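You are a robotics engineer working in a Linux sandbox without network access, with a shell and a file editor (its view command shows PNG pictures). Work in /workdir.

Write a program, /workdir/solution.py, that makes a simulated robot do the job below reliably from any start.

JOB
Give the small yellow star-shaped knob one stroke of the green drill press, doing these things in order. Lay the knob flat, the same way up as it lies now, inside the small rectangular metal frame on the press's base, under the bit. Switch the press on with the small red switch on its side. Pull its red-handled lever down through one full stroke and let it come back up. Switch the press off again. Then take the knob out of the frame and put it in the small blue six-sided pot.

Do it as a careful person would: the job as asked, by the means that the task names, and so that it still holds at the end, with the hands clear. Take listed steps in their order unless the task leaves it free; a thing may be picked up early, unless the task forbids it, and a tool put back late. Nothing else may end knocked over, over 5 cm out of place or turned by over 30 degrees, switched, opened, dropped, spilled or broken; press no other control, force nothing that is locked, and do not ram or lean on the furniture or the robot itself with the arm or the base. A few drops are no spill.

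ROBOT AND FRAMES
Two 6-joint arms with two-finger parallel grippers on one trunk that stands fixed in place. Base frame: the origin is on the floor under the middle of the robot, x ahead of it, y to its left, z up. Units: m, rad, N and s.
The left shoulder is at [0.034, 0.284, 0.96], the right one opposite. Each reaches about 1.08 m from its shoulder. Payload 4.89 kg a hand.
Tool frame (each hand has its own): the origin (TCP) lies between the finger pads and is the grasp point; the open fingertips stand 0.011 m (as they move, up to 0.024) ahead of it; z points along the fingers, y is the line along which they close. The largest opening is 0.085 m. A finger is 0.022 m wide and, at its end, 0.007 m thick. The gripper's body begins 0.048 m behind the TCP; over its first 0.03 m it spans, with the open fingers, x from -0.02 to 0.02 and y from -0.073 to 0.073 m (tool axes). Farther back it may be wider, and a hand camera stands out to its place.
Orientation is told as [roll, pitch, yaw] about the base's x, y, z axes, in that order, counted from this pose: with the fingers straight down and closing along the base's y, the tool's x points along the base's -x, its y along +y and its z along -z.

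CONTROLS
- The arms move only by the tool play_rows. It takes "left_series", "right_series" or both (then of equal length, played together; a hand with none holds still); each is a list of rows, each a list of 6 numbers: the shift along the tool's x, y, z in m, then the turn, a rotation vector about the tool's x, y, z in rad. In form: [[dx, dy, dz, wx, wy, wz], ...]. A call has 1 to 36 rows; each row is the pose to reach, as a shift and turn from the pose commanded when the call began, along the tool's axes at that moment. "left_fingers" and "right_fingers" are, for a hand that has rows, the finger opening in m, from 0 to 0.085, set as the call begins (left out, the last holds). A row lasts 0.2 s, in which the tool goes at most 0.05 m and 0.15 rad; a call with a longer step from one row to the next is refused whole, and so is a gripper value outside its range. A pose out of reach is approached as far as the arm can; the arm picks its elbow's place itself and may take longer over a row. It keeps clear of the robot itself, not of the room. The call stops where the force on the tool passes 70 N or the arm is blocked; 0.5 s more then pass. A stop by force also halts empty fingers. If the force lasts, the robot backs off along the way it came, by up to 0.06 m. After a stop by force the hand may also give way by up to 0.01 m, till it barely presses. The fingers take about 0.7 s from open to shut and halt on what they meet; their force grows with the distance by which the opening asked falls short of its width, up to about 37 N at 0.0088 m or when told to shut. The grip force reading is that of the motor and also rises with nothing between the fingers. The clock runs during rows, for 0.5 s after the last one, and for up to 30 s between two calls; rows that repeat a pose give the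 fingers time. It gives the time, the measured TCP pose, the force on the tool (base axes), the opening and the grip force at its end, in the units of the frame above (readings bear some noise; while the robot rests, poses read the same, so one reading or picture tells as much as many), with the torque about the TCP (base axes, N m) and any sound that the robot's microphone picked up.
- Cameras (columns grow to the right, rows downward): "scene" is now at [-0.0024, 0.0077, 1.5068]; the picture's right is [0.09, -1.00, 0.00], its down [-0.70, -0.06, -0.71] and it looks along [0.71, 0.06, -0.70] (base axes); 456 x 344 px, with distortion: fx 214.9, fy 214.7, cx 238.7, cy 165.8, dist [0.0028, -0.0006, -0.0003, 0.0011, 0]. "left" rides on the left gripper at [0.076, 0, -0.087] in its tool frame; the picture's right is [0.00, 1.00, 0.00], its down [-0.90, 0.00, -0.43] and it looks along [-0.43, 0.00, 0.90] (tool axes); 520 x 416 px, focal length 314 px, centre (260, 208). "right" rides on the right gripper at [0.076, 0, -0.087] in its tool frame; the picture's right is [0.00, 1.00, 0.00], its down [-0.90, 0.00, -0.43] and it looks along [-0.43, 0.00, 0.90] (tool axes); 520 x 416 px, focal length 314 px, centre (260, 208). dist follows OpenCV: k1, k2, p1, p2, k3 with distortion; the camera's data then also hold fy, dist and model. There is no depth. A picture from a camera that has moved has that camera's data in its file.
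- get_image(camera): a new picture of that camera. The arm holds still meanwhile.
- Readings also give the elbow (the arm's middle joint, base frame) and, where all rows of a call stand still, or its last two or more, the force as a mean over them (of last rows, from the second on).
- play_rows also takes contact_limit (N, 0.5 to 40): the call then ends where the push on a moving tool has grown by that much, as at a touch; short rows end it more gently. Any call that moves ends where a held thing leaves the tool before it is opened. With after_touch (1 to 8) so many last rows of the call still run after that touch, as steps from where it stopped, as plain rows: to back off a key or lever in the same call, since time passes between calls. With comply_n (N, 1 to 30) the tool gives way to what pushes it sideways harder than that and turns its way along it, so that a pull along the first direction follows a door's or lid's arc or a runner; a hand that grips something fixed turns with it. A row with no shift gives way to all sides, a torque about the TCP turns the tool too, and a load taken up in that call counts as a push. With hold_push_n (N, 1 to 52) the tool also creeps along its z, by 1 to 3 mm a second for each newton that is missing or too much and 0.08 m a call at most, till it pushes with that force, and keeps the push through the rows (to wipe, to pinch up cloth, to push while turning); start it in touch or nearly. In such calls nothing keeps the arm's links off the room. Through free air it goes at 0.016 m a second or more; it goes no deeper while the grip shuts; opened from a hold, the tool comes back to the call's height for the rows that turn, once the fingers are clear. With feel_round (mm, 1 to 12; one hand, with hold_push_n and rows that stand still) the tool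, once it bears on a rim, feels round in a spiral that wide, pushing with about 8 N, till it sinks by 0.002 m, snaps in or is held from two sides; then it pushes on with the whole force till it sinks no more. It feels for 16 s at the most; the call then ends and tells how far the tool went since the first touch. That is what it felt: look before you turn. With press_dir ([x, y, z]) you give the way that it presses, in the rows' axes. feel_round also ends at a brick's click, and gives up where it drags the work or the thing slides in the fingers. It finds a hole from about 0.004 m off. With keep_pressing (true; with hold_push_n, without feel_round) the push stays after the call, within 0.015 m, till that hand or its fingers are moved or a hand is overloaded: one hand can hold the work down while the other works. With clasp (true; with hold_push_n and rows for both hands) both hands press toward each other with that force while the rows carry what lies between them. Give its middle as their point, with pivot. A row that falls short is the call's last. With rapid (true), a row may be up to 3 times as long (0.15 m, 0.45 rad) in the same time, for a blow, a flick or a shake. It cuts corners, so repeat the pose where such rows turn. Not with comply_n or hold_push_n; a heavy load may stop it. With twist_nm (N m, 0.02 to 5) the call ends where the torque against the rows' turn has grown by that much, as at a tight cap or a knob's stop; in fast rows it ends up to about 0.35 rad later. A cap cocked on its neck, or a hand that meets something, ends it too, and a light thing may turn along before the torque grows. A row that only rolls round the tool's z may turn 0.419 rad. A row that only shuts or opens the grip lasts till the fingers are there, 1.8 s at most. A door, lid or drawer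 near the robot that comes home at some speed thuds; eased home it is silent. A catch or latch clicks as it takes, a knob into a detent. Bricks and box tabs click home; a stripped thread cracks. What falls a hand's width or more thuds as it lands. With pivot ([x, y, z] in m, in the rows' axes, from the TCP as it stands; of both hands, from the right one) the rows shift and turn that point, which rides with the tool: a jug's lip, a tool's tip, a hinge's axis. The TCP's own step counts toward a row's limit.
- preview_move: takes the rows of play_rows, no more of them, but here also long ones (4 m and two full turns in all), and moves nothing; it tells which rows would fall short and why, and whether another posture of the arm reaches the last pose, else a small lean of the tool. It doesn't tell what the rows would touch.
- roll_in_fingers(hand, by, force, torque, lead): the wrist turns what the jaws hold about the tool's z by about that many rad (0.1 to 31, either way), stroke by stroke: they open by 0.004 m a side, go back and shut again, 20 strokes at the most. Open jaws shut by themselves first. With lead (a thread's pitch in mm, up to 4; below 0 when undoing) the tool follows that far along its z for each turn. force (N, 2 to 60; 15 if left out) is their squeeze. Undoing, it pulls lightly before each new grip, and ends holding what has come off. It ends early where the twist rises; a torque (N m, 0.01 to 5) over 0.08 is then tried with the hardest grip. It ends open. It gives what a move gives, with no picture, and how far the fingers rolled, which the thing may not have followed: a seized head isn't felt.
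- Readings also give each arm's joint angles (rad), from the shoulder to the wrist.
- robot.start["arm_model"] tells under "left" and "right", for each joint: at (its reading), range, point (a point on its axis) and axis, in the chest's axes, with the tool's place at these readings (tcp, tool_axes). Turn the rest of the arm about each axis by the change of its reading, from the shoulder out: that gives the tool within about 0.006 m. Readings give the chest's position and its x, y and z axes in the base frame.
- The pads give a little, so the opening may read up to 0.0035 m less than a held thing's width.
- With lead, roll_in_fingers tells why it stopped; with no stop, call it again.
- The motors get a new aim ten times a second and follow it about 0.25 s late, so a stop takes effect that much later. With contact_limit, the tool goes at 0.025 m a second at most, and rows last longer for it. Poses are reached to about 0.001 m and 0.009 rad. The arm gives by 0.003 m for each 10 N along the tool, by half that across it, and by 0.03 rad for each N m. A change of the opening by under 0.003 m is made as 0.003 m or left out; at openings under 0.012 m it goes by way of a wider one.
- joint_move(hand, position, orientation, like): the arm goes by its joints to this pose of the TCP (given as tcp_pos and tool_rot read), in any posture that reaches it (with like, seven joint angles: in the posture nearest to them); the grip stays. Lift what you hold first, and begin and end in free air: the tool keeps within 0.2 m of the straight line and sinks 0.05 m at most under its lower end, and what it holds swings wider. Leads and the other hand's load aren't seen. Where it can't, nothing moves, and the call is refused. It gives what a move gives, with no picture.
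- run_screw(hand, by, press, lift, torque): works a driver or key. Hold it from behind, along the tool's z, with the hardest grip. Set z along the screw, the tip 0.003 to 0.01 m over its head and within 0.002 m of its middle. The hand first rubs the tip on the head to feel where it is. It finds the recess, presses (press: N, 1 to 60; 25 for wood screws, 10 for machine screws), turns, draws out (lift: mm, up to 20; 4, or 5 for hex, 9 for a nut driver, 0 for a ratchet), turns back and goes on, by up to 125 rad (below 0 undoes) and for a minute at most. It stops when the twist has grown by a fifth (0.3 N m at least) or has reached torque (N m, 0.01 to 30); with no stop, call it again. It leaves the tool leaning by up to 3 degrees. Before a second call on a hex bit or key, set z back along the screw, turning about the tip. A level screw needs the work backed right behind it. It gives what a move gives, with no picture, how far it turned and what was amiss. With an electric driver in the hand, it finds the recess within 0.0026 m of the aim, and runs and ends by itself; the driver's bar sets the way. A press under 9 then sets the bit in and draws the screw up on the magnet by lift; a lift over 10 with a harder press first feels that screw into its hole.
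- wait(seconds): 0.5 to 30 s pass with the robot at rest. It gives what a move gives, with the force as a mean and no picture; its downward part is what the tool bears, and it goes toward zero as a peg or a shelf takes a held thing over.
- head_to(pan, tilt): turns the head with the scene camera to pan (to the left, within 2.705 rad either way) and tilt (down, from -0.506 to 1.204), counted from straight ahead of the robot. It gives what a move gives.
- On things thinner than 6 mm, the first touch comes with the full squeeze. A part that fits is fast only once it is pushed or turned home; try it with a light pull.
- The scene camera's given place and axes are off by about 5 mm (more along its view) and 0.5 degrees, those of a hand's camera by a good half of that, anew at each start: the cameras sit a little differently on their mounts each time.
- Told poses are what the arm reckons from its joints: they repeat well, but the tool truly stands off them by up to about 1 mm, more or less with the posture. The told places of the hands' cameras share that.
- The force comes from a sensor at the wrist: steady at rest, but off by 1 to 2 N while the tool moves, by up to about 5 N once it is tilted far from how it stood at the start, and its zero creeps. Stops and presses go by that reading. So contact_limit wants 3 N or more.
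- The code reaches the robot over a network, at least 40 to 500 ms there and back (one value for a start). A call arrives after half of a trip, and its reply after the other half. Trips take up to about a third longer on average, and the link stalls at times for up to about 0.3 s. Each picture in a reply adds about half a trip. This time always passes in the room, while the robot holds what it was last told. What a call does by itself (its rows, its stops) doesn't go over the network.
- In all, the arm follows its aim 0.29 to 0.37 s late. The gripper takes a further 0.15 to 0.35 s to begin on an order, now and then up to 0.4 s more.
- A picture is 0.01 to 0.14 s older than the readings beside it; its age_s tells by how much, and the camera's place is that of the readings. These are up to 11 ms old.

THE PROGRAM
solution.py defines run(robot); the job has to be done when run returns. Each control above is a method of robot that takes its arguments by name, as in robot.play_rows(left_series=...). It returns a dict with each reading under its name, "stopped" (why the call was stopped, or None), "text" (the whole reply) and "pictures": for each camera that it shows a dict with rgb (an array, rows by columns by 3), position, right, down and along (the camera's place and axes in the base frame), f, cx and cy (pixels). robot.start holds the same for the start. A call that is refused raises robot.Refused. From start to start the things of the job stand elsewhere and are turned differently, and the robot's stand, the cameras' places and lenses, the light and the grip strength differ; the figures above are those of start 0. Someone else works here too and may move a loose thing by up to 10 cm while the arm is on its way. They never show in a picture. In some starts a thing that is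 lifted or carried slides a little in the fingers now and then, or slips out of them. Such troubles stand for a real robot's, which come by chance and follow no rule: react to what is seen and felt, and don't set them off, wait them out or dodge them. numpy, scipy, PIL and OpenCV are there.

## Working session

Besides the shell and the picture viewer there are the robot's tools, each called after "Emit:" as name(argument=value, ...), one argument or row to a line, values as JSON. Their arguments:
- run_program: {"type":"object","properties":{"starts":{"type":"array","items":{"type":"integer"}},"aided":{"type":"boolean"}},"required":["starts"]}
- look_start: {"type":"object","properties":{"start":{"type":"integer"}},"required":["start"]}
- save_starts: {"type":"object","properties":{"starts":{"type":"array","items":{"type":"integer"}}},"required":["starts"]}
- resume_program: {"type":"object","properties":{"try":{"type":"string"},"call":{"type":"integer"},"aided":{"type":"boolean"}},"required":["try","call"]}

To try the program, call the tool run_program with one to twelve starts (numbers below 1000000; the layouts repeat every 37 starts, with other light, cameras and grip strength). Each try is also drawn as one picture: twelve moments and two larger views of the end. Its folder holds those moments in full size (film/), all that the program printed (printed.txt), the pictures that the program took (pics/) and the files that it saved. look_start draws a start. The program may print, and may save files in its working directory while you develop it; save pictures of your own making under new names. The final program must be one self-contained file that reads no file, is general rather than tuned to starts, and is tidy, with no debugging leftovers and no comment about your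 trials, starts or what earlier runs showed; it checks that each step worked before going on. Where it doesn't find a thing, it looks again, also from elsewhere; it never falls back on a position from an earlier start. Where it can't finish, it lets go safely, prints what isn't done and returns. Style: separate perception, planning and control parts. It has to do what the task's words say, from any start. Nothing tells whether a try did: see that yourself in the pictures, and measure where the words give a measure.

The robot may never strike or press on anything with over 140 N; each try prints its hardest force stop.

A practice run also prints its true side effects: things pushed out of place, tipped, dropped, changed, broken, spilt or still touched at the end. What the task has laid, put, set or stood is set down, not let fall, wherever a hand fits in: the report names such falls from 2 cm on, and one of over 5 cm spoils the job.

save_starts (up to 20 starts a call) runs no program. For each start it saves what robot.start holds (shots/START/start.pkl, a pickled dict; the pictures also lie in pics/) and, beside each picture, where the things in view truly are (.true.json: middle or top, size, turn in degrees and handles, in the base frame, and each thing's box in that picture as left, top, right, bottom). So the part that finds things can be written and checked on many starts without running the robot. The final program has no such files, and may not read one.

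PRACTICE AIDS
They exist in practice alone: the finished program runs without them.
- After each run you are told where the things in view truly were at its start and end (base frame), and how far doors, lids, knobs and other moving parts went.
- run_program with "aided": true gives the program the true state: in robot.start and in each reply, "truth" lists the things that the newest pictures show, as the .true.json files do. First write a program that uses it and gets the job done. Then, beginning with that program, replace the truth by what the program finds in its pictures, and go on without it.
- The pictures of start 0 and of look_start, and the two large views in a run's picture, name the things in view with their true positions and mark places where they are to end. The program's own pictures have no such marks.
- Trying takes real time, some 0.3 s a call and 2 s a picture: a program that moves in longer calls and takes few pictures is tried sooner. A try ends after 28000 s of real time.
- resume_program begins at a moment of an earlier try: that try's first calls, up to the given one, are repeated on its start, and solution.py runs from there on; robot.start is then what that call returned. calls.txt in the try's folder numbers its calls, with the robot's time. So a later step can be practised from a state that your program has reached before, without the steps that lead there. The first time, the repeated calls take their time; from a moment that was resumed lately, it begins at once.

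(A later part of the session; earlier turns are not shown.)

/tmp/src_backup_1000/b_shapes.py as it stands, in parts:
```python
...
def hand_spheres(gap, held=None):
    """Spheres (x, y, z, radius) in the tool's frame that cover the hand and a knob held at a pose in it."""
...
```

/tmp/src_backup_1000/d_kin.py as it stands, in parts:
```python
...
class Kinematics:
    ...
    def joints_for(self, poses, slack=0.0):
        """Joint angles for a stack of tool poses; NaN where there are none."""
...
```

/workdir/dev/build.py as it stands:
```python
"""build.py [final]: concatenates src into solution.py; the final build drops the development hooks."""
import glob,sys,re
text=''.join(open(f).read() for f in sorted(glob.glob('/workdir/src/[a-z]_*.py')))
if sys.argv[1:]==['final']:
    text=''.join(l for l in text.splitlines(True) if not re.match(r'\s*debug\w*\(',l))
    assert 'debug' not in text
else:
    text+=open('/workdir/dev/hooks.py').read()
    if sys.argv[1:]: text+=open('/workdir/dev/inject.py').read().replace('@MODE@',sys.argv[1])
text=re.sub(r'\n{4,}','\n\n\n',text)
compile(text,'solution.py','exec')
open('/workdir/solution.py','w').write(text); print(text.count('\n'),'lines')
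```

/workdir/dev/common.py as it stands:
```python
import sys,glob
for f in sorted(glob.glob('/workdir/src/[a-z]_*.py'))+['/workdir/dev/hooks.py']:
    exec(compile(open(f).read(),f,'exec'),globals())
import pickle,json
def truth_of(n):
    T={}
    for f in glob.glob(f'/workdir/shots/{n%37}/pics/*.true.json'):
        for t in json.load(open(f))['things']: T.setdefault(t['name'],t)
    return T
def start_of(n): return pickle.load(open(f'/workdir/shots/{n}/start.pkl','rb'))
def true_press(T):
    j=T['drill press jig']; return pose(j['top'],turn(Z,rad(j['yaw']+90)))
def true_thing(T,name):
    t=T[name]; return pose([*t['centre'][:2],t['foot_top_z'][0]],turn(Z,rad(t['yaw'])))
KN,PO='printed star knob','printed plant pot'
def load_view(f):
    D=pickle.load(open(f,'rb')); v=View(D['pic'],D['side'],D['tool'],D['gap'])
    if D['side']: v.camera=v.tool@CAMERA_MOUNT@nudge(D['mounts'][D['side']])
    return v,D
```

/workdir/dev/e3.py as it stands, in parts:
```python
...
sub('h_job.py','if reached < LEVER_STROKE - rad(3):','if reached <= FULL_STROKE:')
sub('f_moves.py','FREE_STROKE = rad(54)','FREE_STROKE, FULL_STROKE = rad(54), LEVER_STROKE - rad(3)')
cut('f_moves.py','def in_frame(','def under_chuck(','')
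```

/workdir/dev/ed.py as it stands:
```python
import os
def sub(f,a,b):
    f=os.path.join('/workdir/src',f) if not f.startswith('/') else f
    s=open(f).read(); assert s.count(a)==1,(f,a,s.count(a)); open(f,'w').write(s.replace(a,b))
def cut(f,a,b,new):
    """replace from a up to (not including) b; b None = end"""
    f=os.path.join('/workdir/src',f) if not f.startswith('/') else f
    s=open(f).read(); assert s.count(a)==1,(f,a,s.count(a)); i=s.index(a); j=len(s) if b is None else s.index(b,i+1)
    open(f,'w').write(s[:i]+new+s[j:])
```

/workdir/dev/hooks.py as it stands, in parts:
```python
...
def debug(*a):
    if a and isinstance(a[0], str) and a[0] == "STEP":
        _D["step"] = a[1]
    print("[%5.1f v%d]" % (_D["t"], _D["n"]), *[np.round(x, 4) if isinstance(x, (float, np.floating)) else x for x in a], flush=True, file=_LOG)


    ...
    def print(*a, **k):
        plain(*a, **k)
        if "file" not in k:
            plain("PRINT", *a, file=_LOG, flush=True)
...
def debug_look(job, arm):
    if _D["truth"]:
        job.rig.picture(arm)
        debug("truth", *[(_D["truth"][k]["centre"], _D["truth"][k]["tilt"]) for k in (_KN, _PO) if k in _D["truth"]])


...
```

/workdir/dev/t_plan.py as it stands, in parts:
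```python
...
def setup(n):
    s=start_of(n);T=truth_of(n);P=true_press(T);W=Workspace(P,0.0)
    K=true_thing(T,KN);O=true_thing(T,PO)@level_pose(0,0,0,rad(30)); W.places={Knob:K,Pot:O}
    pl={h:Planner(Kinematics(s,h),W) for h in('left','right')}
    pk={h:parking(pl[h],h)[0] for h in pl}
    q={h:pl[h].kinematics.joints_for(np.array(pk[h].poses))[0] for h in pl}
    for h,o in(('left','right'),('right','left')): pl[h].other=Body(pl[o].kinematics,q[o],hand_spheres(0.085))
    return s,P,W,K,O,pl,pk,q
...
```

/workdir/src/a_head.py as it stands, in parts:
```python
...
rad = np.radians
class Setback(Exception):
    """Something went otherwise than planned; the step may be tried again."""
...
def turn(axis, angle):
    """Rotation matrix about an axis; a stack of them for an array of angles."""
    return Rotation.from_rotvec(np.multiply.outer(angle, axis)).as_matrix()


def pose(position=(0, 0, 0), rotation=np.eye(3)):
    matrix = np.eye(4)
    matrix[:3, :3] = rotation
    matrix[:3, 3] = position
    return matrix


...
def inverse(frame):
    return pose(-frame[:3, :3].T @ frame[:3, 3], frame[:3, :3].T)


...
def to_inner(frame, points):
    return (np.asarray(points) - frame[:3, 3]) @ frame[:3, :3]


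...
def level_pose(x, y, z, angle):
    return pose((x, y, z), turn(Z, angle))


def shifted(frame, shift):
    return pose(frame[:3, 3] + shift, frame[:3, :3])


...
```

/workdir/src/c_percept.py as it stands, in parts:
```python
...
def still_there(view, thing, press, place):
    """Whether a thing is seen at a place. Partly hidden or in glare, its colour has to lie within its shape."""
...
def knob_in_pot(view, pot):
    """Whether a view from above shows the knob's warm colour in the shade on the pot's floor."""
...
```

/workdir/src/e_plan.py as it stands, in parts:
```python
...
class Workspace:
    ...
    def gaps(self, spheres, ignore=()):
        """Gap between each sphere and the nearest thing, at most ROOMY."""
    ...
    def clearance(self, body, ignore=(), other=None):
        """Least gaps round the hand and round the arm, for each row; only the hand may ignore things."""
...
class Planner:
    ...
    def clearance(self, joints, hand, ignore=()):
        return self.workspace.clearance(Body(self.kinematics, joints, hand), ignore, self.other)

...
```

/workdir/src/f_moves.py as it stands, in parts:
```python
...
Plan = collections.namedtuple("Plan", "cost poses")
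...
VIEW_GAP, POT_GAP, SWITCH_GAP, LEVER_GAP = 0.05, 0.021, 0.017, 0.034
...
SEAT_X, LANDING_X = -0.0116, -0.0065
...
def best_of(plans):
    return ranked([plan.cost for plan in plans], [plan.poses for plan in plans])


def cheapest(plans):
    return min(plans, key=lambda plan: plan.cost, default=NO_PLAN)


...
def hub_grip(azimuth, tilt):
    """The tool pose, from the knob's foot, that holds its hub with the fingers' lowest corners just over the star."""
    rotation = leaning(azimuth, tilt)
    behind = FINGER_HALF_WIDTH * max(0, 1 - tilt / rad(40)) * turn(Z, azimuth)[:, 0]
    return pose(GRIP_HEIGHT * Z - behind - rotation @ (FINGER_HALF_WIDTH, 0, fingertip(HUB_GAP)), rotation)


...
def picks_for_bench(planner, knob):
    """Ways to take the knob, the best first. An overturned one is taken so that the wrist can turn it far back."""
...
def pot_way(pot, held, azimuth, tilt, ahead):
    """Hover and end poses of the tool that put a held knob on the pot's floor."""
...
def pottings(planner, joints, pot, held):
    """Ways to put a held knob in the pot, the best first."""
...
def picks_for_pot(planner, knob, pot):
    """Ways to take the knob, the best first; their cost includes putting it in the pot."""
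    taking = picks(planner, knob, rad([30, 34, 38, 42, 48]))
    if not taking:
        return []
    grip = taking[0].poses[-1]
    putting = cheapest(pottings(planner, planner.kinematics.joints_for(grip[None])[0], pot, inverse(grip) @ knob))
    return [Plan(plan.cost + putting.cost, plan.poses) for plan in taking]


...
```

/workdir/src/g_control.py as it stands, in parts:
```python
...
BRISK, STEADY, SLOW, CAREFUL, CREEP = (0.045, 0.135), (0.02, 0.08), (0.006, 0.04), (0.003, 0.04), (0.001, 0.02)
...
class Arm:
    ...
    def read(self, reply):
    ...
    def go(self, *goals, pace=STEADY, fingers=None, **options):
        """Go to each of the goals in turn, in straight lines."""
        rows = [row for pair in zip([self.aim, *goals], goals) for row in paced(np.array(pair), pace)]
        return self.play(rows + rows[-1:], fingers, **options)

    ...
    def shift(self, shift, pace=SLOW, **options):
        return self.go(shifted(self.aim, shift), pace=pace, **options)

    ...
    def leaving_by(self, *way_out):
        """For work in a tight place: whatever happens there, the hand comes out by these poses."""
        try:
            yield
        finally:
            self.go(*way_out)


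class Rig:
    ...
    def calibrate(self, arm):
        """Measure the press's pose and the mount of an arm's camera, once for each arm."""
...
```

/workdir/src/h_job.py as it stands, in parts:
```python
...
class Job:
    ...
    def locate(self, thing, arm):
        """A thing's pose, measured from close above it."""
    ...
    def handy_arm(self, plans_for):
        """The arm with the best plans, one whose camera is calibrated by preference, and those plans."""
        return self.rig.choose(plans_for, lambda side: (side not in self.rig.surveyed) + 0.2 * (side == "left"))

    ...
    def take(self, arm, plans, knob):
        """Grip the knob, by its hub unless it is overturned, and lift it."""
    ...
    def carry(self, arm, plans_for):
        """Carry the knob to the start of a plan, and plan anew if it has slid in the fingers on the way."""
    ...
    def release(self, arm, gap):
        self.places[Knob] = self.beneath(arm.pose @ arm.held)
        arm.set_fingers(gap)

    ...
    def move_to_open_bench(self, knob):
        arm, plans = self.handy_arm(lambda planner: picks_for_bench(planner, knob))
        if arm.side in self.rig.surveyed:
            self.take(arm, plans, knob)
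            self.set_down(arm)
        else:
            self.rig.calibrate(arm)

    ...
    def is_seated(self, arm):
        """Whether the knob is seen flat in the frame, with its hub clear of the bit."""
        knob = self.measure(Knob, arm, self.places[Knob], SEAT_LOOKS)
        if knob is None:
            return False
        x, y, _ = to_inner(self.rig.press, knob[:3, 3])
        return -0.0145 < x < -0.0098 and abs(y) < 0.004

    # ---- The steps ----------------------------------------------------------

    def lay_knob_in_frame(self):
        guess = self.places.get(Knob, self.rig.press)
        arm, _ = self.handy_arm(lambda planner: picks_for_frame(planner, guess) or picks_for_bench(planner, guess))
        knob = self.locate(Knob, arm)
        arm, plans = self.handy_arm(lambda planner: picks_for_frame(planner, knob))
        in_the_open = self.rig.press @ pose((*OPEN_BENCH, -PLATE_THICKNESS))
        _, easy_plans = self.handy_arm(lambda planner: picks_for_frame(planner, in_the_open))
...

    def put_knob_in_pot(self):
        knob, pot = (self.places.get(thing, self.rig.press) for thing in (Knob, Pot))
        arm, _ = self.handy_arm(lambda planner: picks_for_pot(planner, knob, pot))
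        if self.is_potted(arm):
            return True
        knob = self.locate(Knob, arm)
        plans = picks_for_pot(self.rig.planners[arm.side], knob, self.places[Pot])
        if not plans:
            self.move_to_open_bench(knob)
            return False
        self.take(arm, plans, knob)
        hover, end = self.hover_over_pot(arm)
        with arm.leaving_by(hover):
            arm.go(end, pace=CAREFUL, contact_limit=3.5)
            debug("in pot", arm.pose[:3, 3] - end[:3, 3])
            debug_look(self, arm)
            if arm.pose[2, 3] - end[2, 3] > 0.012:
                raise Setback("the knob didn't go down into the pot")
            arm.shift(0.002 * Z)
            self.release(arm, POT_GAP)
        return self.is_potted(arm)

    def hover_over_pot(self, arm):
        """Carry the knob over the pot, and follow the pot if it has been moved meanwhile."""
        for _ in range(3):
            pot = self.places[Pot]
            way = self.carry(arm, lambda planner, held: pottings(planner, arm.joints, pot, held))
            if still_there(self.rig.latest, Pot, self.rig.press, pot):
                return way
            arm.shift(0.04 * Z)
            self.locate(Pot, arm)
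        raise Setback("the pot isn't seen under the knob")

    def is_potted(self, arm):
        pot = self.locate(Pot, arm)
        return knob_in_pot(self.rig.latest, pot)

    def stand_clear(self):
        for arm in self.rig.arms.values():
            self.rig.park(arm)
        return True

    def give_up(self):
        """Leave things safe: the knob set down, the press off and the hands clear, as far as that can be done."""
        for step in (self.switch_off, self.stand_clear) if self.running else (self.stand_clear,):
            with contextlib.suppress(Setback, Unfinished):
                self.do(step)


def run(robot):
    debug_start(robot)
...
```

```bash
cd /workdir/dev; python - <<'E'
from ed import *
cut_from='    def put_knob_in_pot(self):'
s=open('/workdir/src/h_job.py').read()
i=s.index(cut_from); j=s.index('    def stand_clear(self):')
new='''    def put_knob_in_pot(self):
        knob, pot = (self.places.get(thing, self.rig.press) for thing in (Knob, Pot))
        arm, _ = self.handy_arm(lambda planner: picks_for_pot(planner, knob, pot) or picks_for_bench(planner, knob))
        if self.is_potted(arm):
            return True
        knob, pot = self.locate(Knob, arm), self.places[Pot]
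        arm, plans = self.handy_arm(lambda planner: picks_for_pot(planner, knob, pot))
        debug("pick for pot", arm.side, cheapest(plans).cost)
        if not plans:
            self.move_to_open_bench(knob)
        elif arm.side not in self.rig.surveyed:
            self.rig.calibrate(arm)
        else:
            self.take(arm, plans, knob)
            self.lower_into_pot(arm)
            return self.is_potted(arm)
        return False

'''
s=s[:i]+new+s[j:]
k=s.index('    # ---- The steps ---')
s=s[:k]+'''    def hover_over_pot(self, arm):
        """Carry the knob over the pot, and follow the pot if it has been moved meanwhile."""
        for _ in range(3):
            pot = self.places[Pot]
            way = self.carry(arm, lambda planner, held: pottings(planner, arm.joints, pot, held))
            if still_there(self.rig.latest, Pot, self.rig.press, pot):
                return way
            arm.shift(0.04 * Z)
            self.locate(Pot, arm)
        raise Setback("the pot isn't seen under the knob")

    def lower_into_pot(self, arm):
        """Set the held knob down on the pot's floor."""
        hover, end = self.hover_over_pot(arm)
        with arm.leaving_by(hover):
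            arm.go(end, pace=CAREFUL, contact_limit=3.5)
            debug("in pot", arm.pose[:3, 3] - end[:3, 3])
            debug_look(self, arm)
            if arm.pose[2, 3] - end[2, 3] > 0.012:
                raise Setback("the knob didn't go down into the pot")
            arm.shift(0.002 * Z)
            self.release(arm, POT_GAP)

    def is_potted(self, arm):
        pot = self.locate(Pot, arm)
        return knob_in_pot(self.rig.latest, pot)

'''+s[k:]
open('/workdir/src/h_job.py','w').write(s)
sub('f_moves.py','''    return [Plan(plan.cost + putting.cost, plan.poses) for plan in taking]''','''    return best_of([Plan(plan.cost + putting.cost, plan.poses) for plan in taking])''')
E
cat > t_potreach.py <<'E'
from t_plan import *
rng=np.random.default_rng(1)
for n in map(int,sys.argv[1:]):
    s,P,W,K,O,pl,pk,q=setup(n); seat=P@level_pose(SEAT_X,0,0,0); W.places[Knob]=seat; out='%2d pot %s'%(n,np.round(1000*to_inner(P,O[:3,3])[:2]))
    for a in rad(np.arange(0,360,45)):
        O2=shifted(O,0.1*(P[:3,:3]@turn(Z,a)[:,0])); W.places.pop(Pot,None)
        x=to_inner(P,O2[:3,3])
        if W.gaps(np.array([(*(O2[:3,3]+0.01*Z),0.025)]),('bench','knob'))[0]<0.003 or x[0]<-0.165 or x[1]>0.225: out+='      .      '; continue
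        W.places[Pot]=O2
        c={h:cheapest(picks_for_pot(pl[h],seat,O2)).cost for h in pl}
        if not np.isfinite(min(c.values())):
            held=inverse(hub_grip(0,rad(30)))
            d={h:cheapest(pottings(pl[h],q[h],O2,held)).cost for h in pl}
            b={h:cheapest(picks_for_bench(pl[h],seat)).cost for h in pl}
            out+=' [%d,%d pot %.1f take %.1f]'%(1000*x[0],1000*x[1],min(d.values()),min(b.values()))
        else: out+='  %s %4.1f     '%(min(c,key=c.get)[0],min(c.values()))
    print(out,flush=True)
E
(OMP_NUM_THREADS=1 python t_potreach.py $(seq 0 18) > /tmp/pa.txt &  OMP_NUM_THREADS=1 python t_potreach.py $(seq 19 36) > /tmp/pb.txt; wait); cat /tmp/pa.txt /tmp/pb.txt
```

```text
 0 pot [121. 166.]      .            .            .            .        r  1.8           .            .        l  4.2     
 1 pot [-79. 110.]  l  1.7       l  1.8       r  1.8       r  1.7           .        r  1.7           .            .      
 2 pot [ 54. 178.]  l  2.2           .            .            .        r  1.8       r  1.8           .        l  2.0     
 3 pot [-124.   87.]      .        r  1.7       r  1.8           .            .            .        l  1.6           .      
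 4 pot [ 90. 113.]  l  2.3       l  2.0       l  2.1       l  2.1       l  2.0           .            .        l  3.1     
 5 pot [-64. 173.]  r  1.9           .            .            .        l  2.0       l  1.9           .        r  1.9     
 6 pot [-124.  -32.]      .            .        l  1.8           .            .            .        r  1.8       r  1.7     
 7 pot [115. 179.]      .            .            .            .        r  1.9       r  2.0           .        l  3.5     
 8 pot [-106.   15.]      .            .        r  1.9           .            .            .        l  1.9           .      
 9 pot [-129.  189.]  r  2.0           .            .            .            .            .        l  2.0       r  1.9     
10 pot [-115.   69.]      .        r  1.8       r  1.9           .            .            .        l  1.8           .      
11 pot [153. 187.]      .            .            .            .        r  1.8       r  1.8      [153,87 pot 7.5 take 0.7]      .      
12 pot [ 66. 111.]  l  3.4       l  2.0       r  1.9       r  1.8       r  1.8           .            .            .      
13 pot [ 90. 104.]  l  3.7       l  2.5       r  2.1       r  2.0       r  1.9           .            .        l  2.8     
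14 pot [-122.  -15.]      .            .        l  1.8           .            .            .        r  1.8           .      
15 pot [-130.  134.]  r  1.8       r  1.8           .            .            .            .        l  1.7           .      
16 pot [-47. 104.]  l  2.2       l  2.4       l  2.1       l  4.2      [-147,104 pot inf take 1.1]  l  4.0           .            .      
17 pot [-56. 176.]  l  1.9           .            .            .        r  1.8       r  1.8           .        l  1.8     
18 pot [ 71. 116.]  l  2.0       l  1.8       l  1.7       l  1.7       l  1.7           .            .            .      
19 pot [-120.   -8.]      .            .        r  1.9           .            .            .        r  1.9           .      
20 pot [-112.  156.]  r  1.9           .            .            .            .            .        l  1.9           .      
21 pot [-20. 188.]  l  1.8           .            .            .        r  1.8       r  1.8           .        l  1.8     
22 pot [-33. 168.]  r  1.8           .            .            .        r  1.7       r  1.6           .            .      
23 pot [ -8. 204.]  r  2.1           .            .            .        r  2.0       r  1.9       r  1.9       r  2.0     
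24 pot [134. 168.]      .            .            .            .        r  1.9           .            .            .      
25 pot [-120.   30.]      .        r  1.7       r  1.8           .            .            .        l  1.7           .      
26 pot [-127.   93.]      .        r  1.8       r  1.9           .            .            .        l  1.7           .      
27 pot [-136.  -50.]      .            .        l  2.6           .            .            .        r  3.5       r  3.3     
28 pot [-69. 199.]  l  1.8           .            .            .            .        r  1.8           .        l  1.8     
29 pot [ 17. 130.]  l  2.1       l  2.2           .        r  2.0       r  1.9           .            .            .      
30 pot [-11. 191.]  r  1.8           .            .            .        r  1.7       r  1.7           .        r  1.7     
31 pot [ 69. 188.]  l  2.3           .            .            .        r  1.8       r  1.7           .        l  2.2     
32 pot [-13. 111.]  l  2.0       r  1.8       r  1.7       r  1.7       r  1.7           .            .            .      
33 pot [ 71. 186.]  l  2.9           .            .            .        r  1.6       r  1.6           .        l  2.2     
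34 pot [-11. 156.]  l  2.1           .            .            .        l  2.3           .            .            .      
35 pot [-17. 135.]  l  2.0       l  2.0           .        r  2.0       r  1.9           .            .            .      
36 pot [-130.  174.]  r  2.0           .            .            .            .            .        l  2.0       r  1.9     
```

```bash
cd /workdir/dev; cat > /tmp/t16.py <<'E'
import sys; sys.path.insert(0,'/workdir/dev')
from t_plan import *
s,P,W,K,O,pl,pk,q=setup(16); print(P[:3,3],O[:3,3])
for dx,dy in ((-0.1,0),(-0.08,0),(-0.09,0.04),(-0.09,-0.04)):
  O2=shifted(O,P[:3,:3]@(dx,dy,0)); W.places={Pot:O2}; print(O2[:3,3])
  held=inverse(hub_grip(0,rad(30)))
  for h in pl:
    for tilt in (15,28):
      out=''
      for az in range(-180,180,30):
        way=np.array(pot_way(O2,held,rad(az),rad(tilt),0)); j=pl[h].kinematics.joints_for(way)
        if np.isnan(j).any(): out+='    nan'; continue
        out+=' %6.3f'%pl[h].clearance(j,hand_spheres(POT_GAP),('knob','pot')).min()
      print(h,tilt,out)
E
python /tmp/t16.py
```

```text
[0.385 0.02  0.76 ] [0.338 0.124 0.74 ]
[0.238 0.124 0.74 ]
left 15  -0.021 -0.021 -0.021 -0.021 -0.022 -0.022 -0.022 -0.022 -0.022 -0.021 -0.021    nan
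left 28  -0.011 -0.012 -0.016    nan    nan    nan -0.033 -0.032 -0.028 -0.022 -0.016    nan
right 15  -0.056 -0.048    nan -0.022 -0.022 -0.022 -0.022 -0.022 -0.022 -0.021 -0.021 -0.033
right 28  -0.049 -0.062    nan -0.022 -0.028 -0.032 -0.033 -0.032 -0.028 -0.022 -0.016 -0.041
[0.258 0.124 0.74 ]
left 15  -0.002 -0.002 -0.002 -0.002 -0.002 -0.002 -0.002 -0.002 -0.002 -0.002 -0.002    nan
left 28   0.009  0.008  0.004    nan    nan    nan -0.013 -0.012 -0.008 -0.002 -0.019    nan
right 15  -0.050 -0.057    nan -0.036 -0.015 -0.018 -0.010 -0.002 -0.002 -0.002 -0.009 -0.038
right 28  -0.055 -0.061    nan -0.013 -0.008 -0.012 -0.013 -0.012 -0.008 -0.002 -0.019 -0.042
[0.248 0.164 0.74 ]
left 15  -0.011 -0.011 -0.012    nan    nan    nan -0.012 -0.012 -0.012 -0.012 -0.012    nan
left 28  -0.001 -0.002 -0.006    nan    nan    nan    nan -0.022 -0.018 -0.012 -0.009    nan
right 15  -0.056 -0.048    nan -0.029 -0.012 -0.012 -0.012 -0.012 -0.013 -0.022 -0.043 -0.055
right 28  -0.059 -0.070    nan -0.012 -0.018 -0.022 -0.023 -0.022 -0.018 -0.012 -0.009 -0.051
[0.248 0.084 0.74 ]
left 15  -0.011 -0.011 -0.012 -0.012 -0.012 -0.012 -0.012 -0.012 -0.012 -0.012 -0.012    nan
left 28  -0.019 -0.002 -0.006 -0.012    nan -0.022 -0.023 -0.022 -0.018 -0.012 -0.033    nan
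right 15  -0.036 -0.055    nan -0.053 -0.037 -0.012 -0.012 -0.012 -0.012 -0.012 -0.012 -0.011
right 28  -0.044 -0.046    nan -0.035 -0.018 -0.022 -0.023 -0.022 -0.018 -0.012 -0.033 -0.055
```

```bash
cd /workdir/dev; python - <<'E'
from ed import *
sub('h_job.py','''        arm, plans = self.handy_arm(lambda planner: picks_for_bench(planner, knob))
        if arm.side in self.rig.surveyed:
''','''        arm, plans = self.handy_arm(lambda planner: picks_for_bench(planner, knob))
        if not plans:
            raise Setback("the knob lies where the fingers don't fit round it")
        if arm.side in self.rig.surveyed:
''')
E
cd ..; python dev/build.py; cat dev/digest.py
```

```text
2123 lines
"""digest.py RUNPREFIX: one line per try with the weak spots"""
import sys,glob,re
sys.path.insert(0,'/workdir/dev')
from common import *
for d in sorted(glob.glob('/workdir/runs/%s_*'%sys.argv[1])):
    n=int(d.split('start')[1]); L=open(d+'/log.txt').read().split('\n')
    T=truth_of(n); P=true_press(T)
    out=[d.split('/')[-1]]
    def nums(l): return [float(x) for x in re.findall(r'-?\d+\.?\d*(?:e-?\d+)?',l.split(']',1)[1])]
    ks=[nums(l) for l in L if 'seen knob' in l]; ps=[nums(l) for l in L if 'seen pot' in l]
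    if ks: out.append('k0err %.1f'%np.linalg.norm(np.array(ks[0][1:3])-1000*to_inner(P,T[KN]['centre'])[:2]))
    out.append('K '+' '.join('%.2f'%k[0] for k in ks)); out.append('P '+' '.join('%.2f'%k[0] for k in ps))
    out.append('seat '+' '.join('%.1f,%.1f'%(k[1],k[2]) for k in ks if abs(k[1])<31 and abs(k[2])<21))
    out.append('hand '+' '.join('%.2f/%.1f/%.0f'%(h[0],1000*np.linalg.norm(h[1:4]),np.degrees(h[5])) for h in [nums(l) for l in L if 'in hand' in l]))
    out.append('still '+' '.join('%.2f/%.1f/%.2f'%(h[0],1000*h[1],h[2]) for h in [nums(l) for l in L if 'still there' in l]))
    out.append('land %d'%sum('landed' in l for l in L))
    print(' | '.join(out))
    for l in L:
        if 'INJECT' in l or ('fallen' in l and 'fallen 0.00' not in l) or 'no low' in l or 'set down' in l or 'Setback' in l or 'Stopped' in l or 'FAIL' in l or 'seen no' in l or ('reply' in l and 'thud' not in l) or ('noticed' in l and nums(l)[-1]>0.02): print('     ',l[:170])
```

Emit:
run_program(
  starts=[20017,20029,20041,20053,20065,20077,20089,20101,20113,20125,20137,20149],
)

```text
start 20017: the program ran to its end; ended at 230 s after 83 calls; force stops 0; side effects: none; picture: runs/024_start20017/film.png
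truly, at the start (base frame, m): printed star knob middle [0.752, -0.057, 0.752], turned 112.0 degrees; drill press jig top [0.612, 0.074, 0.76], turned -45.0 degrees; drill press power switch middle [0.642, 0.159, 0.935], slid to 0.0 (shut 0.0, open 0.014); drill press lever middle [0.64, 0.033, 1.029], turned to -0.0 degrees (shut 0.0, open 78.0); printed plant pot middle [0.58, 0.277, 0.768], turned 18.0 degrees; drill press ram middle [0.613, 0.075, 0.943], slid to -0.0 (shut 0.0, open 0.055); drill press chuck middle [0.612, 0.074, 0.861], turned to 0.0 degrees (shut 0.0, open 360.0)
truly, at the end (base frame, m): printed star knob middle [0.581, 0.277, 0.756], turned 47.0 degrees; drill press jig top [0.612, 0.074, 0.76], turned -45.0 degrees; drill press power switch middle [0.642, 0.159, 0.935], slid to -0.0 (shut 0.0, open 0.014); drill press lever middle [0.64, 0.033, 1.029], turned to -0.0 degrees (shut 0.0, open 78.0); printed plant pot middle [0.58, 0.277, 0.768], turned 18.0 degrees; lens cap middle [0.163, 0.997, 1.069], turned 45.0 degrees; filament spool middle [0.28, 0.893, 0.71], turned -83.0 degrees; filament spool middle [0.211, 0.962, 0.71], turned -39.0 degrees; filament spool middle [0.337, 0.836, 0.71], turned 43.0 degrees
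truly, parts that move: drill press power switch slides from 0 (shut) to 14 (open) mm: 0 at the start, 0 to 14 on the way, -0 at the end; drill press lever turns from 0 (shut) to 78 (open) degrees: -0 at the start, -0 to 76.6 on the way, -0 at the end; drill press ram slides from 0 (shut) to 55 (open) mm: -0 at the start, -0 to 53.5 on the way, -0 at the end; drill press chuck turns from 0 (shut) to 360 (open) degrees: 0 at the start, 0 to 153032 on the way, 153032 at the end; red model car front wheels turns from 0 (shut) to 360 (open) degrees: -0 at the start, -0 to -0 on the way, -0 at the end; red model car rear wheels turns from 0 (shut) to 360 (open) degrees: -0 at the start, -0 to -0 on the way, -0 at the end; blue model car rear wheels turns from 0 (shut) to 360 (open) degrees: -0 at the start, -0 to -0 on the way, -0 at the end; disc sander disc turns from 0 (shut) to 360 (open) degrees: 0 at the start, 0 to 0 on the way, 0 at the end
The job is done.

start 20029: the program ran to its end; ended at 236 s after 85 calls; force stops 0; side effects: none; picture: runs/024_start20029/film.png
truly, at the start (base frame, m): printed star knob middle [0.786, -0.115, 0.752], turned 180.0 degrees; drill press jig top [0.753, 0.074, 0.76], turned -45.0 degrees; drill press power switch middle [0.784, 0.159, 0.935], slid to 0.0 (shut 0.0, open 0.014); drill press lever middle [0.781, 0.033, 1.029], turned to -0.0 degrees (shut 0.0, open 78.0); printed plant pot middle [0.721, 0.199, 0.768], turned 41.0 degrees
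truly, at the end (base frame, m): printed star knob middle [0.722, 0.198, 0.756], turned 169.0 degrees; drill press jig top [0.753, 0.074, 0.76], turned -45.0 degrees; drill press power switch middle [0.784, 0.159, 0.935], slid to 0.0 (shut 0.0, open 0.014); drill press lever middle [0.781, 0.033, 1.029], turned to -0.0 degrees (shut 0.0, open 78.0); printed plant pot middle [0.722, 0.198, 0.768], turned 40.0 degrees
truly, parts that move: drill press power switch slides from 0 (shut) to 14 (open) mm: 0 at the start, 0 to 14 on the way, 0 at the end; drill press lever turns from 0 (shut) to 78 (open) degrees: -0 at the start, -0 to 76.6 on the way, -0 at the end; drill press ram slides from 0 (shut) to 55 (open) mm: -0 at the start, -0 to 53.4 on the way, -0 at the end; drill press chuck turns from 0 (shut) to 360 (open) degrees: 0 at the start, 0 to 160624 on the way, 160624 at the end; disc sander disc turns from 0 (shut) to 360 (open) degrees: 0 at the start, 0 to 0 on the way, 0 at the end
The job is done.

start 20041: the program ran to its end; ended at 253 s after 85 calls; force stops 0; side effects: none; picture: runs/024_start20041/film.png
truly, at the start (base frame, m): printed star knob middle [0.849, -0.098, 0.752], turned 95.0 degrees; drill press jig top [0.612, 0.003, 0.76], turned -45.0 degrees; drill press power switch middle [0.642, 0.089, 0.935], slid to 0.0 (shut 0.0, open 0.014); drill press lever middle [0.64, -0.037, 1.029], turned to -0.0 degrees (shut 0.0, open 78.0); printed plant pot middle [0.588, 0.217, 0.768], turned -11.0 degrees; drill press ram middle [0.613, 0.005, 0.943], slid to -0.0 (shut 0.0, open 0.055); drill press chuck middle [0.612, 0.003, 0.861], turned to 0.0 degrees (shut 0.0, open 360.0)
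truly, at the end (base frame, m): printed star knob middle [0.588, 0.217, 0.756], turned 57.0 degrees; drill press jig top [0.612, 0.003, 0.76], turned -45.0 degrees; drill press power switch middle [0.642, 0.089, 0.935], slid to -0.0 (shut 0.0, open 0.014); drill press lever middle [0.64, -0.037, 1.029], turned to -0.0 degrees (shut 0.0, open 78.0); printed plant pot middle [0.588, 0.217, 0.768], turned -11.0 degrees
truly, parts that move: drill press power switch slides from 0 (shut) to 14 (open) mm: 0 at the start, 0 to 14 on the way, -0 at the end; drill press lever turns from 0 (shut) to 78 (open) degrees: -0 at the start, -0 to 76.6 on the way, -0 at the end; drill press ram slides from 0 (shut) to 55 (open) mm: -0 at the start, -0 to 53.5 on the way, -0 at the end; drill press chuck turns from 0 (shut) to 360 (open) degrees: 0 at the start, 0 to 165530 on the way, 165530 at the end; blue model car rear wheels turns from 0 (shut) to 360 (open) degrees: -0 at the start, -0 to -0 on the way, -0 at the end; disc sander disc turns from 0 (shut) to 360 (open) degrees: 0 at the start, 0 to 0 on the way, 0 at the end; red model car front wheels turns from 0 (shut) to 360 (open) degrees: -0 at the start, -0 to -0 on the way, -0 at the end; blue model car front wheels turns from 0 (shut) to 360 (open) degrees: -0 at the start, -0 to -0 on the way, -0 at the end
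The job is done.

start 20053: the program ran to its end; ended at 237 s after 91 calls; force stops 0; side effects: none; picture: runs/024_start20053/film.png
truly, at the start (base frame, m): printed star knob middle [0.834, -0.069, 0.752], turned 23.0 degrees; drill press jig top [0.682, 0.074, 0.76], turned -45.0 degrees; drill press power switch middle [0.713, 0.159, 0.935], slid to 0.0 (shut 0.0, open 0.014); drill press lever middle [0.711, 0.033, 1.029], turned to -0.0 degrees (shut 0.0, open 78.0); printed plant pot middle [0.467, 0.105, 0.768], turned 157.0 degrees; drill press ram middle [0.683, 0.075, 0.943], slid to -0.0 (shut 0.0, open 0.055)
truly, at the end (base frame, m): printed star knob middle [0.467, 0.106, 0.756], turned 23.0 degrees; drill press jig top [0.682, 0.074, 0.76], turned -45.0 degrees; drill press power switch middle [0.713, 0.159, 0.935], slid to -0.0 (shut 0.0, open 0.014); drill press lever middle [0.711, 0.033, 1.029], turned to -0.0 degrees (shut 0.0, open 78.0); printed plant pot middle [0.468, 0.105, 0.768], turned 157.0 degrees; filament spool middle [0.282, 0.962, 0.71], turned -39.0 degrees; filament spool middle [0.151, 1.092, 0.71], turned 86.0 degrees; filament spool middle [0.351, 0.893, 0.71], turned -83.0 degrees
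truly, parts that move: drill press power switch slides from 0 (shut) to 14 (open) mm: 0 at the start, 0 to 14 on the way, -0 at the end; drill press lever turns from 0 (shut) to 78 (open) degrees: -0 at the start, -0 to 76.5 on the way, -0 at the end; drill press ram slides from 0 (shut) to 55 (open) mm: -0 at the start, -0 to 53.4 on the way, -0 at the end; red model car rear wheels turns from 0 (shut) to 360 (open) degrees: -0 at the start, -0 to -0 on the way, -0 at the end; red model car front wheels turns from 0 (shut) to 360 (open) degrees: -0 at the start, -0 to -0 on the way, -0 at the end; drill press chuck turns from 0 (shut) to 360 (open) degrees: 0 at the start, 0 to 161897 on the way, 161897 at the end; disc sander disc turns from 0 (shut) to 360 (open) degrees: 0 at the start, 0 to 0 on the way, 0 at the end
The job is done.

start 20065: the program ran to its end; ended at 241 s after 87 calls; force stops 0; side effects: none; picture: runs/024_start20065/film.png
truly, at the start (base frame, m): printed star knob middle [0.747, -0.165, 0.752], turned 68.0 degrees; drill press jig top [0.824, -0.067, 0.76], turned -45.0 degrees; drill press power switch middle [0.854, 0.018, 0.935], slid to 0.0 (shut 0.0, open 0.014); drill press lever middle [0.852, -0.108, 1.029], turned to -0.0 degrees (shut 0.0, open 78.0); printed plant pot middle [0.8, 0.174, 0.768], turned 153.0 degrees
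truly, at the end (base frame, m): printed star knob middle [0.8, 0.173, 0.756], turned 58.0 degrees; drill press jig top [0.824, -0.067, 0.76], turned -45.0 degrees; drill press power switch middle [0.854, 0.018, 0.935], slid to -0.0 (shut 0.0, open 0.014); drill press lever middle [0.852, -0.108, 1.029], turned to -0.0 degrees (shut 0.0, open 78.0); printed plant pot middle [0.8, 0.174, 0.768], turned 153.0 degrees; camera lens middle [0.375, 0.856, 0.98], turned 45.0 degrees; filament spool middle [0.293, 0.951, 0.71], turned 86.0 degrees
truly, parts that move: drill press power switch slides from 0 (shut) to 14 (open) mm: 0 at the start, 0 to 14 on the way, -0 at the end; drill press lever turns from 0 (shut) to 78 (open) degrees: -0 at the start, -0 to 76.6 on the way, -0 at the end; drill press ram slides from 0 (shut) to 55 (open) mm: -0 at the start, -0 to 53.5 on the way, -0 at the end; drill press chuck turns from 0 (shut) to 360 (open) degrees: 0 at the start, 0 to 167347 on the way, 167347 at the end; disc sander disc turns from 0 (shut) to 360 (open) degrees: 0 at the start, 0 to 0 on the way, 0 at the end; blue model car front wheels turns from 0 (shut) to 360 (open) degrees: -0 at the start, -0 to -0 on the way, -0 at the end; blue model car rear wheels turns from 0 (shut) to 360 (open) degrees: -0 at the start, -0 to -0 on the way, -0 at the end
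The job is done.

start 20077: the program ran to its end; ended at 214 s after 82 calls; force stops 0; side effects: none; picture: runs/024_start20077/film.png
truly, at the start (base frame, m): printed star knob middle [0.723, -0.183, 0.752], turned -145.0 degrees; drill press jig top [0.682, 0.074, 0.76], turned -45.0 degrees; drill press power switch middle [0.713, 0.159, 0.935], slid to 0.0 (shut 0.0, open 0.014); drill press lever middle [0.711, 0.033, 1.029], turned to -0.0 degrees (shut 0.0, open 78.0); printed plant pot middle [0.532, 0.213, 0.768], turned -141.0 degrees; drill press ram middle [0.683, 0.075, 0.943], slid to -0.0 (shut 0.0, open 0.055)
truly, at the end (base frame, m): printed star knob middle [0.532, 0.214, 0.756], turned -124.0 degrees; drill press jig top [0.682, 0.074, 0.76], turned -45.0 degrees; drill press power switch middle [0.713, 0.159, 0.935], slid to -0.0 (shut 0.0, open 0.014); drill press lever middle [0.711, 0.033, 1.029], turned to -0.0 degrees (shut 0.0, open 78.0); printed plant pot middle [0.532, 0.214, 0.768], turned -141.0 degrees; filament spool middle [0.408, 0.836, 0.71], turned 43.0 degrees
truly, parts that move: drill press power switch slides from 0 (shut) to 14 (open) mm: 0 at the start, 0 to 14 on the way, -0 at the end; drill press lever turns from 0 (shut) to 78 (open) degrees: -0 at the start, -0 to 76.6 on the way, -0 at the end; drill press ram slides from 0 (shut) to 55 (open) mm: -0 at the start, -0 to 53.5 on the way, -0 at the end; drill press chuck turns from 0 (shut) to 360 (open) degrees: 0 at the start, 0 to 150483 on the way, 150483 at the end; disc sander disc turns from 0 (shut) to 360 (open) degrees: 0 at the start, 0 to 0 on the way, 0 at the end; disc sander power switch slides from 0 (shut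) to 14 (open) mm: 0 at the start, 0 to 0 on the way, 0 at the end; red model car rear wheels turns from 0 (shut) to 360 (open) degrees: -0 at the start, -0 to -0 on the way, -0 at the end; red model car front wheels turns from 0 (shut) to 360 (open) degrees: -0 at the start, -0 to -0 on the way, -0 at the end
The job is done.

start 20089: the program ran to its end; ended at 220 s after 84 calls; force stops 0; side effects: none; picture: runs/024_start20089/film.png
truly, at the start (base frame, m): printed star knob middle [0.705, -0.163, 0.752], turned 1.0 degrees; drill press jig top [0.635, -0.03, 0.76], turned -90.0 degrees; drill press power switch middle [0.717, 0.009, 0.935], slid to 0.0 (shut 0.0, open 0.014); drill press lever middle [0.626, -0.079, 1.029], turned to -0.0 degrees (shut 0.0, open 78.0); printed plant pot middle [0.618, 0.105, 0.768], turned -22.0 degrees; drill press ram middle [0.637, -0.03, 0.943], slid to -0.0 (shut 0.0, open 0.055)
truly, at the end (base frame, m): printed star knob middle [0.619, 0.105, 0.756], turned 30.0 degrees; drill press jig top [0.635, -0.03, 0.76], turned -90.0 degrees; drill press power switch middle [0.717, 0.009, 0.935], slid to 0.0 (shut 0.0, open 0.014); drill press lever middle [0.626, -0.079, 1.029], turned to -0.0 degrees (shut 0.0, open 78.0); printed plant pot middle [0.618, 0.105, 0.768], turned -22.0 degrees
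truly, parts that move: drill press power switch slides from 0 (shut) to 14 (open) mm: 0 at the start, 0 to 14 on the way, 0 at the end; drill press lever turns from 0 (shut) to 78 (open) degrees: -0 at the start, -0 to 76.6 on the way, -0 at the end; drill press ram slides from 0 (shut) to 55 (open) mm: -0 at the start, -0 to 53.5 on the way, -0 at the end; drill press chuck turns from 0 (shut) to 360 (open) degrees: 0 at the start, 0 to 144785 on the way, 144785 at the end; disc sander disc turns from 0 (shut) to 360 (open) degrees: 0 at the start, 0 to 0 on the way, 0 at the end
The job is done.

start 20101: the program ran to its end; ended at 209 s after 86 calls; force stops 0; side effects: none; picture: runs/024_start20101/film.png
truly, at the start (base frame, m): printed star knob middle [0.749, -0.188, 0.752], turned 151.0 degrees; drill press jig top [0.718, 0.039, 0.76], turned -45.0 degrees; drill press power switch middle [0.748, 0.124, 0.935], slid to 0.0 (shut 0.0, open 0.014); drill press lever middle [0.746, -0.002, 1.029], turned to -0.0 degrees (shut 0.0, open 78.0); printed plant pot middle [0.588, 0.006, 0.768], turned 175.0 degrees; drill press ram middle [0.719, 0.04, 0.943], slid to -0.0 (shut 0.0, open 0.055); drill press chuck middle [0.718, 0.039, 0.861], turned to 0.0 degrees (shut 0.0, open 360.0)
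truly, at the end (base frame, m): printed star knob middle [0.589, 0.006, 0.756], turned 150.0 degrees; drill press jig top [0.718, 0.039, 0.76], turned -45.0 degrees; drill press power switch middle [0.748, 0.124, 0.935], slid to -0.0 (shut 0.0, open 0.014); drill press lever middle [0.746, -0.002, 1.029], turned to -0.0 degrees (shut 0.0, open 78.0); printed plant pot middle [0.588, 0.005, 0.768], turned 175.0 degrees; filament spool middle [0.317, 0.926, 0.71], turned -39.0 degrees
truly, parts that move: drill press power switch slides from 0 (shut) to 14 (open) mm: 0 at the start, 0 to 14 on the way, -0 at the end; drill press lever turns from 0 (shut) to 78 (open) degrees: -0 at the start, -0 to 76.6 on the way, -0 at the end; drill press ram slides from 0 (shut) to 55 (open) mm: -0 at the start, -0 to 53.5 on the way, -0 at the end; drill press chuck turns from 0 (shut) to 360 (open) degrees: 0 at the start, 0 to 152590 on the way, 152590 at the end; red model car rear wheels turns from 0 (shut) to 360 (open) degrees: -0 at the start, -0 to -0 on the way, -0 at the end; red model car front wheels turns from 0 (shut) to 360 (open) degrees: -0 at the start, -0 to -0 on the way, -0 at the end; disc sander disc turns from 0 (shut) to 360 (open) degrees: 0 at the start, 0 to 0 on the way, 0 at the end
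The job is done.

start 20113: the program ran to its end; ended at 236 s after 90 calls; force stops 0; side effects: none; picture: runs/024_start20113/film.png
truly, at the start (base frame, m): printed star knob middle [0.711, -0.003, 0.752], turned 122.0 degrees; drill press jig top [0.612, 0.074, 0.76], turned -45.0 degrees; drill press power switch middle [0.642, 0.159, 0.935], slid to 0.0 (shut 0.0, open 0.014); drill press lever middle [0.64, 0.033, 1.029], turned to -0.0 degrees (shut 0.0, open 78.0); printed plant pot middle [0.47, 0.17, 0.768], turned -165.0 degrees; drill press ram middle [0.613, 0.075, 0.943], slid to -0.0 (shut 0.0, open 0.055); drill press chuck middle [0.612, 0.074, 0.861], turned to 0.0 degrees (shut 0.0, open 360.0)
truly, at the end (base frame, m): printed star knob middle [0.47, 0.17, 0.756], turned 146.0 degrees; drill press jig top [0.612, 0.074, 0.76], turned -45.0 degrees; drill press power switch middle [0.642, 0.159, 0.935], slid to 0.0 (shut 0.0, open 0.014); drill press lever middle [0.64, 0.033, 1.029], turned to -0.0 degrees (shut 0.0, open 78.0); printed plant pot middle [0.47, 0.169, 0.768], turned -165.0 degrees; camera lens middle [0.163, 0.997, 0.98], turned 45.0 degrees; model car middle [0.318, 0.841, 0.928], turned 105.0 degrees; red model car rear wheels middle [0.307, 0.883, 0.913], turned to -0.0 degrees (shut 0.0, open 360.0); red model car front wheels middle [0.329, 0.8, 0.913], turned to -0.0 degrees (shut 0.0, open 360.0); filament spool middle [0.211, 0.962, 0.71], turned -39.0 degrees; filament spool middle [0.28, 0.893, 0.71], turned -83.0 degrees; model car middle [0.46, 0.7, 0.928], turned 120.0 degrees; filament spool middle [0.337, 0.836, 0.71], turned 43.0 degrees; filament spool middle [0.081, 1.092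, 0.71], turned 86.0 degrees
truly, parts that move: drill press power switch slides from 0 (shut) to 14 (open) mm: 0 at the start, 0 to 14 on the way, 0 at the end; drill press lever turns from 0 (shut) to 78 (open) degrees: -0 at the start, -0 to 76.6 on the way, -0 at the end; drill press ram slides from 0 (shut) to 55 (open) mm: -0 at the start, -0 to 53.5 on the way, -0 at the end; drill press chuck turns from 0 (shut) to 360 (open) degrees: 0 at the start, 0 to 158482 on the way, 158482 at the end; red model car rear wheels turns from 0 (shut) to 360 (open) degrees: -0 at the start, -0 to -0 on the way, -0 at the end; red model car front wheels turns from 0 (shut) to 360 (open) degrees: -0 at the start, -0 to -0 on the way, -0 at the end; blue model car rear wheels turns from 0 (shut) to 360 (open) degrees: -0 at the start, -0 to -0 on the way, -0 at the end; disc sander disc turns from 0 (shut) to 360 (open) degrees: 0 at the start, 0 to 0 on the way, 0 at the end
The job is done.

start 20125: the program ran to its end; ended at 206 s after 82 calls; force stops 0; side effects: none; picture: runs/024_start20125/film.png
truly, at the start (base frame, m): printed star knob middle [0.652, -0.675, 0.752], turned 73.0 degrees; drill press jig top [0.535, -0.43, 0.76], turned -90.0 degrees; drill press lever middle [0.526, -0.479, 1.029], turned to -0.0 degrees (shut 0.0, open 78.0); printed plant pot middle [0.524, -0.274, 0.768], turned 74.0 degrees; drill press ram middle [0.537, -0.43, 0.943], slid to -0.0 (shut 0.0, open 0.055); drill press chuck middle [0.535, -0.43, 0.861], turned to 0.0 degrees (shut 0.0, open 360.0)
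truly, at the end (base frame, m): printed star knob middle [0.523, -0.274, 0.756], turned 165.0 degrees; drill press jig top [0.535, -0.43, 0.76], turned -90.0 degrees; drill press power switch middle [0.617, -0.391, 0.935], slid to -0.0 (shut 0.0, open 0.014); drill press lever middle [0.526, -0.479, 1.029], turned to -0.0 degrees (shut 0.0, open 78.0); printed plant pot middle [0.524, -0.274, 0.768], turned 74.0 degrees
truly, parts that move: drill press lever turns from 0 (shut) to 78 (open) degrees: -0 at the start, -0 to 76.6 on the way, -0 at the end; drill press ram slides from 0 (shut) to 55 (open) mm: -0 at the start, -0 to 53.5 on the way, -0 at the end; drill press chuck turns from 0 (shut) to 360 (open) degrees: 0 at the start, 0 to 139308 on the way, 139308 at the end; disc sander disc turns from 0 (shut) to 360 (open) degrees: 0 at the start, 0 to 0 on the way, 0 at the end; drill press power switch slides from 0 (shut) to 14 (open) mm: 0 at the start, 0 to 14 on the way, -0 at the end
The job is done.

start 20137: the program ran to its end; ended at 231 s after 85 calls; force stops 0; side effects: none; picture: runs/024_start20137/film.png
truly, at the start (base frame, m): printed star knob middle [0.585, 0.029, 0.752], turned -66.0 degrees; drill press jig top [0.682, 0.074, 0.76], turned -45.0 degrees; drill press power switch middle [0.713, 0.16, 0.935], slid to 0.0 (shut 0.0, open 0.014); drill press lever middle [0.711, 0.034, 1.029], turned to -0.0 degrees (shut 0.0, open 78.0); printed plant pot middle [0.457, 0.116, 0.768], turned -83.0 degrees; drill press ram middle [0.683, 0.075, 0.943], slid to -0.0 (shut 0.0, open 0.055)
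truly, at the end (base frame, m): printed star knob middle [0.458, 0.116, 0.756], turned -52.0 degrees; drill press jig top [0.682, 0.074, 0.76], turned -45.0 degrees; drill press power switch middle [0.713, 0.16, 0.935], slid to -0.0 (shut 0.0, open 0.014); drill press lever middle [0.711, 0.034, 1.029], turned to -0.0 degrees (shut 0.0, open 78.0); printed plant pot middle [0.457, 0.116, 0.768], turned -83.0 degrees; filament spool middle [0.282, 0.962, 0.71], turned -39.0 degrees
truly, parts that move: drill press power switch slides from 0 (shut) to 14 (open) mm: 0 at the start, 0 to 14 on the way, -0 at the end; drill press lever turns from 0 (shut) to 78 (open) degrees: -0 at the start, -0 to 76.6 on the way, -0 at the end; drill press ram slides from 0 (shut) to 55 (open) mm: -0 at the start, -0 to 53.5 on the way, -0 at the end; red model car front wheels turns from 0 (shut) to 360 (open) degrees: -0 at the start, -0 to -0 on the way, -0 at the end; drill press chuck turns from 0 (shut) to 360 (open) degrees: 0 at the start, 0 to 163392 on the way, 163392 at the end; disc sander disc turns from 0 (shut) to 360 (open) degrees: 0 at the start, 0 to 0 on the way, 0 at the end; red model car rear wheels turns from 0 (shut) to 360 (open) degrees: -0 at the start, -0 to -0 on the way, -0 at the end
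The job is done.

start 20149: the program ran to its end; ended at 240 s after 97 calls; force stops 0; side effects: none; picture: runs/024_start20149/film.png
truly, at the start (base frame, m): printed star knob middle [0.921, -0.198, 0.752], turned 58.0 degrees; drill press jig top [0.785, 0.02, 0.76], turned -90.0 degrees; drill press power switch middle [0.867, 0.059, 0.935], slid to 0.0 (shut 0.0, open 0.014); drill press lever middle [0.776, -0.029, 1.029], turned to -0.0 degrees (shut 0.0, open 78.0); printed plant pot middle [0.765, 0.208, 0.768], turned 124.0 degrees
truly, at the end (base frame, m): printed star knob middle [0.764, 0.208, 0.756], turned 74.0 degrees; drill press jig top [0.785, 0.02, 0.76], turned -90.0 degrees; drill press power switch middle [0.867, 0.059, 0.935], slid to -0.0 (shut 0.0, open 0.014); drill press lever middle [0.776, -0.029, 1.029], turned to -0.0 degrees (shut 0.0, open 78.0); printed plant pot middle [0.764, 0.208, 0.768], turned 125.0 degrees
truly, parts that move: drill press power switch slides from 0 (shut) to 14 (open) mm: 0 at the start, 0 to 14 on the way, -0 at the end; drill press lever turns from 0 (shut) to 78 (open) degrees: -0 at the start, -0 to 76.6 on the way, -0 at the end; drill press ram slides from 0 (shut) to 55 (open) mm: -0 at the start, -0 to 53.5 on the way, -0 at the end; drill press chuck turns from 0 (shut) to 360 (open) degrees: 0 at the start, 0 to 148427 on the way, 148427 at the end; disc sander disc turns from 0 (shut) to 360 (open) degrees: 0 at the start, 0 to 0 on the way, 0 at the end
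The job is done.
```

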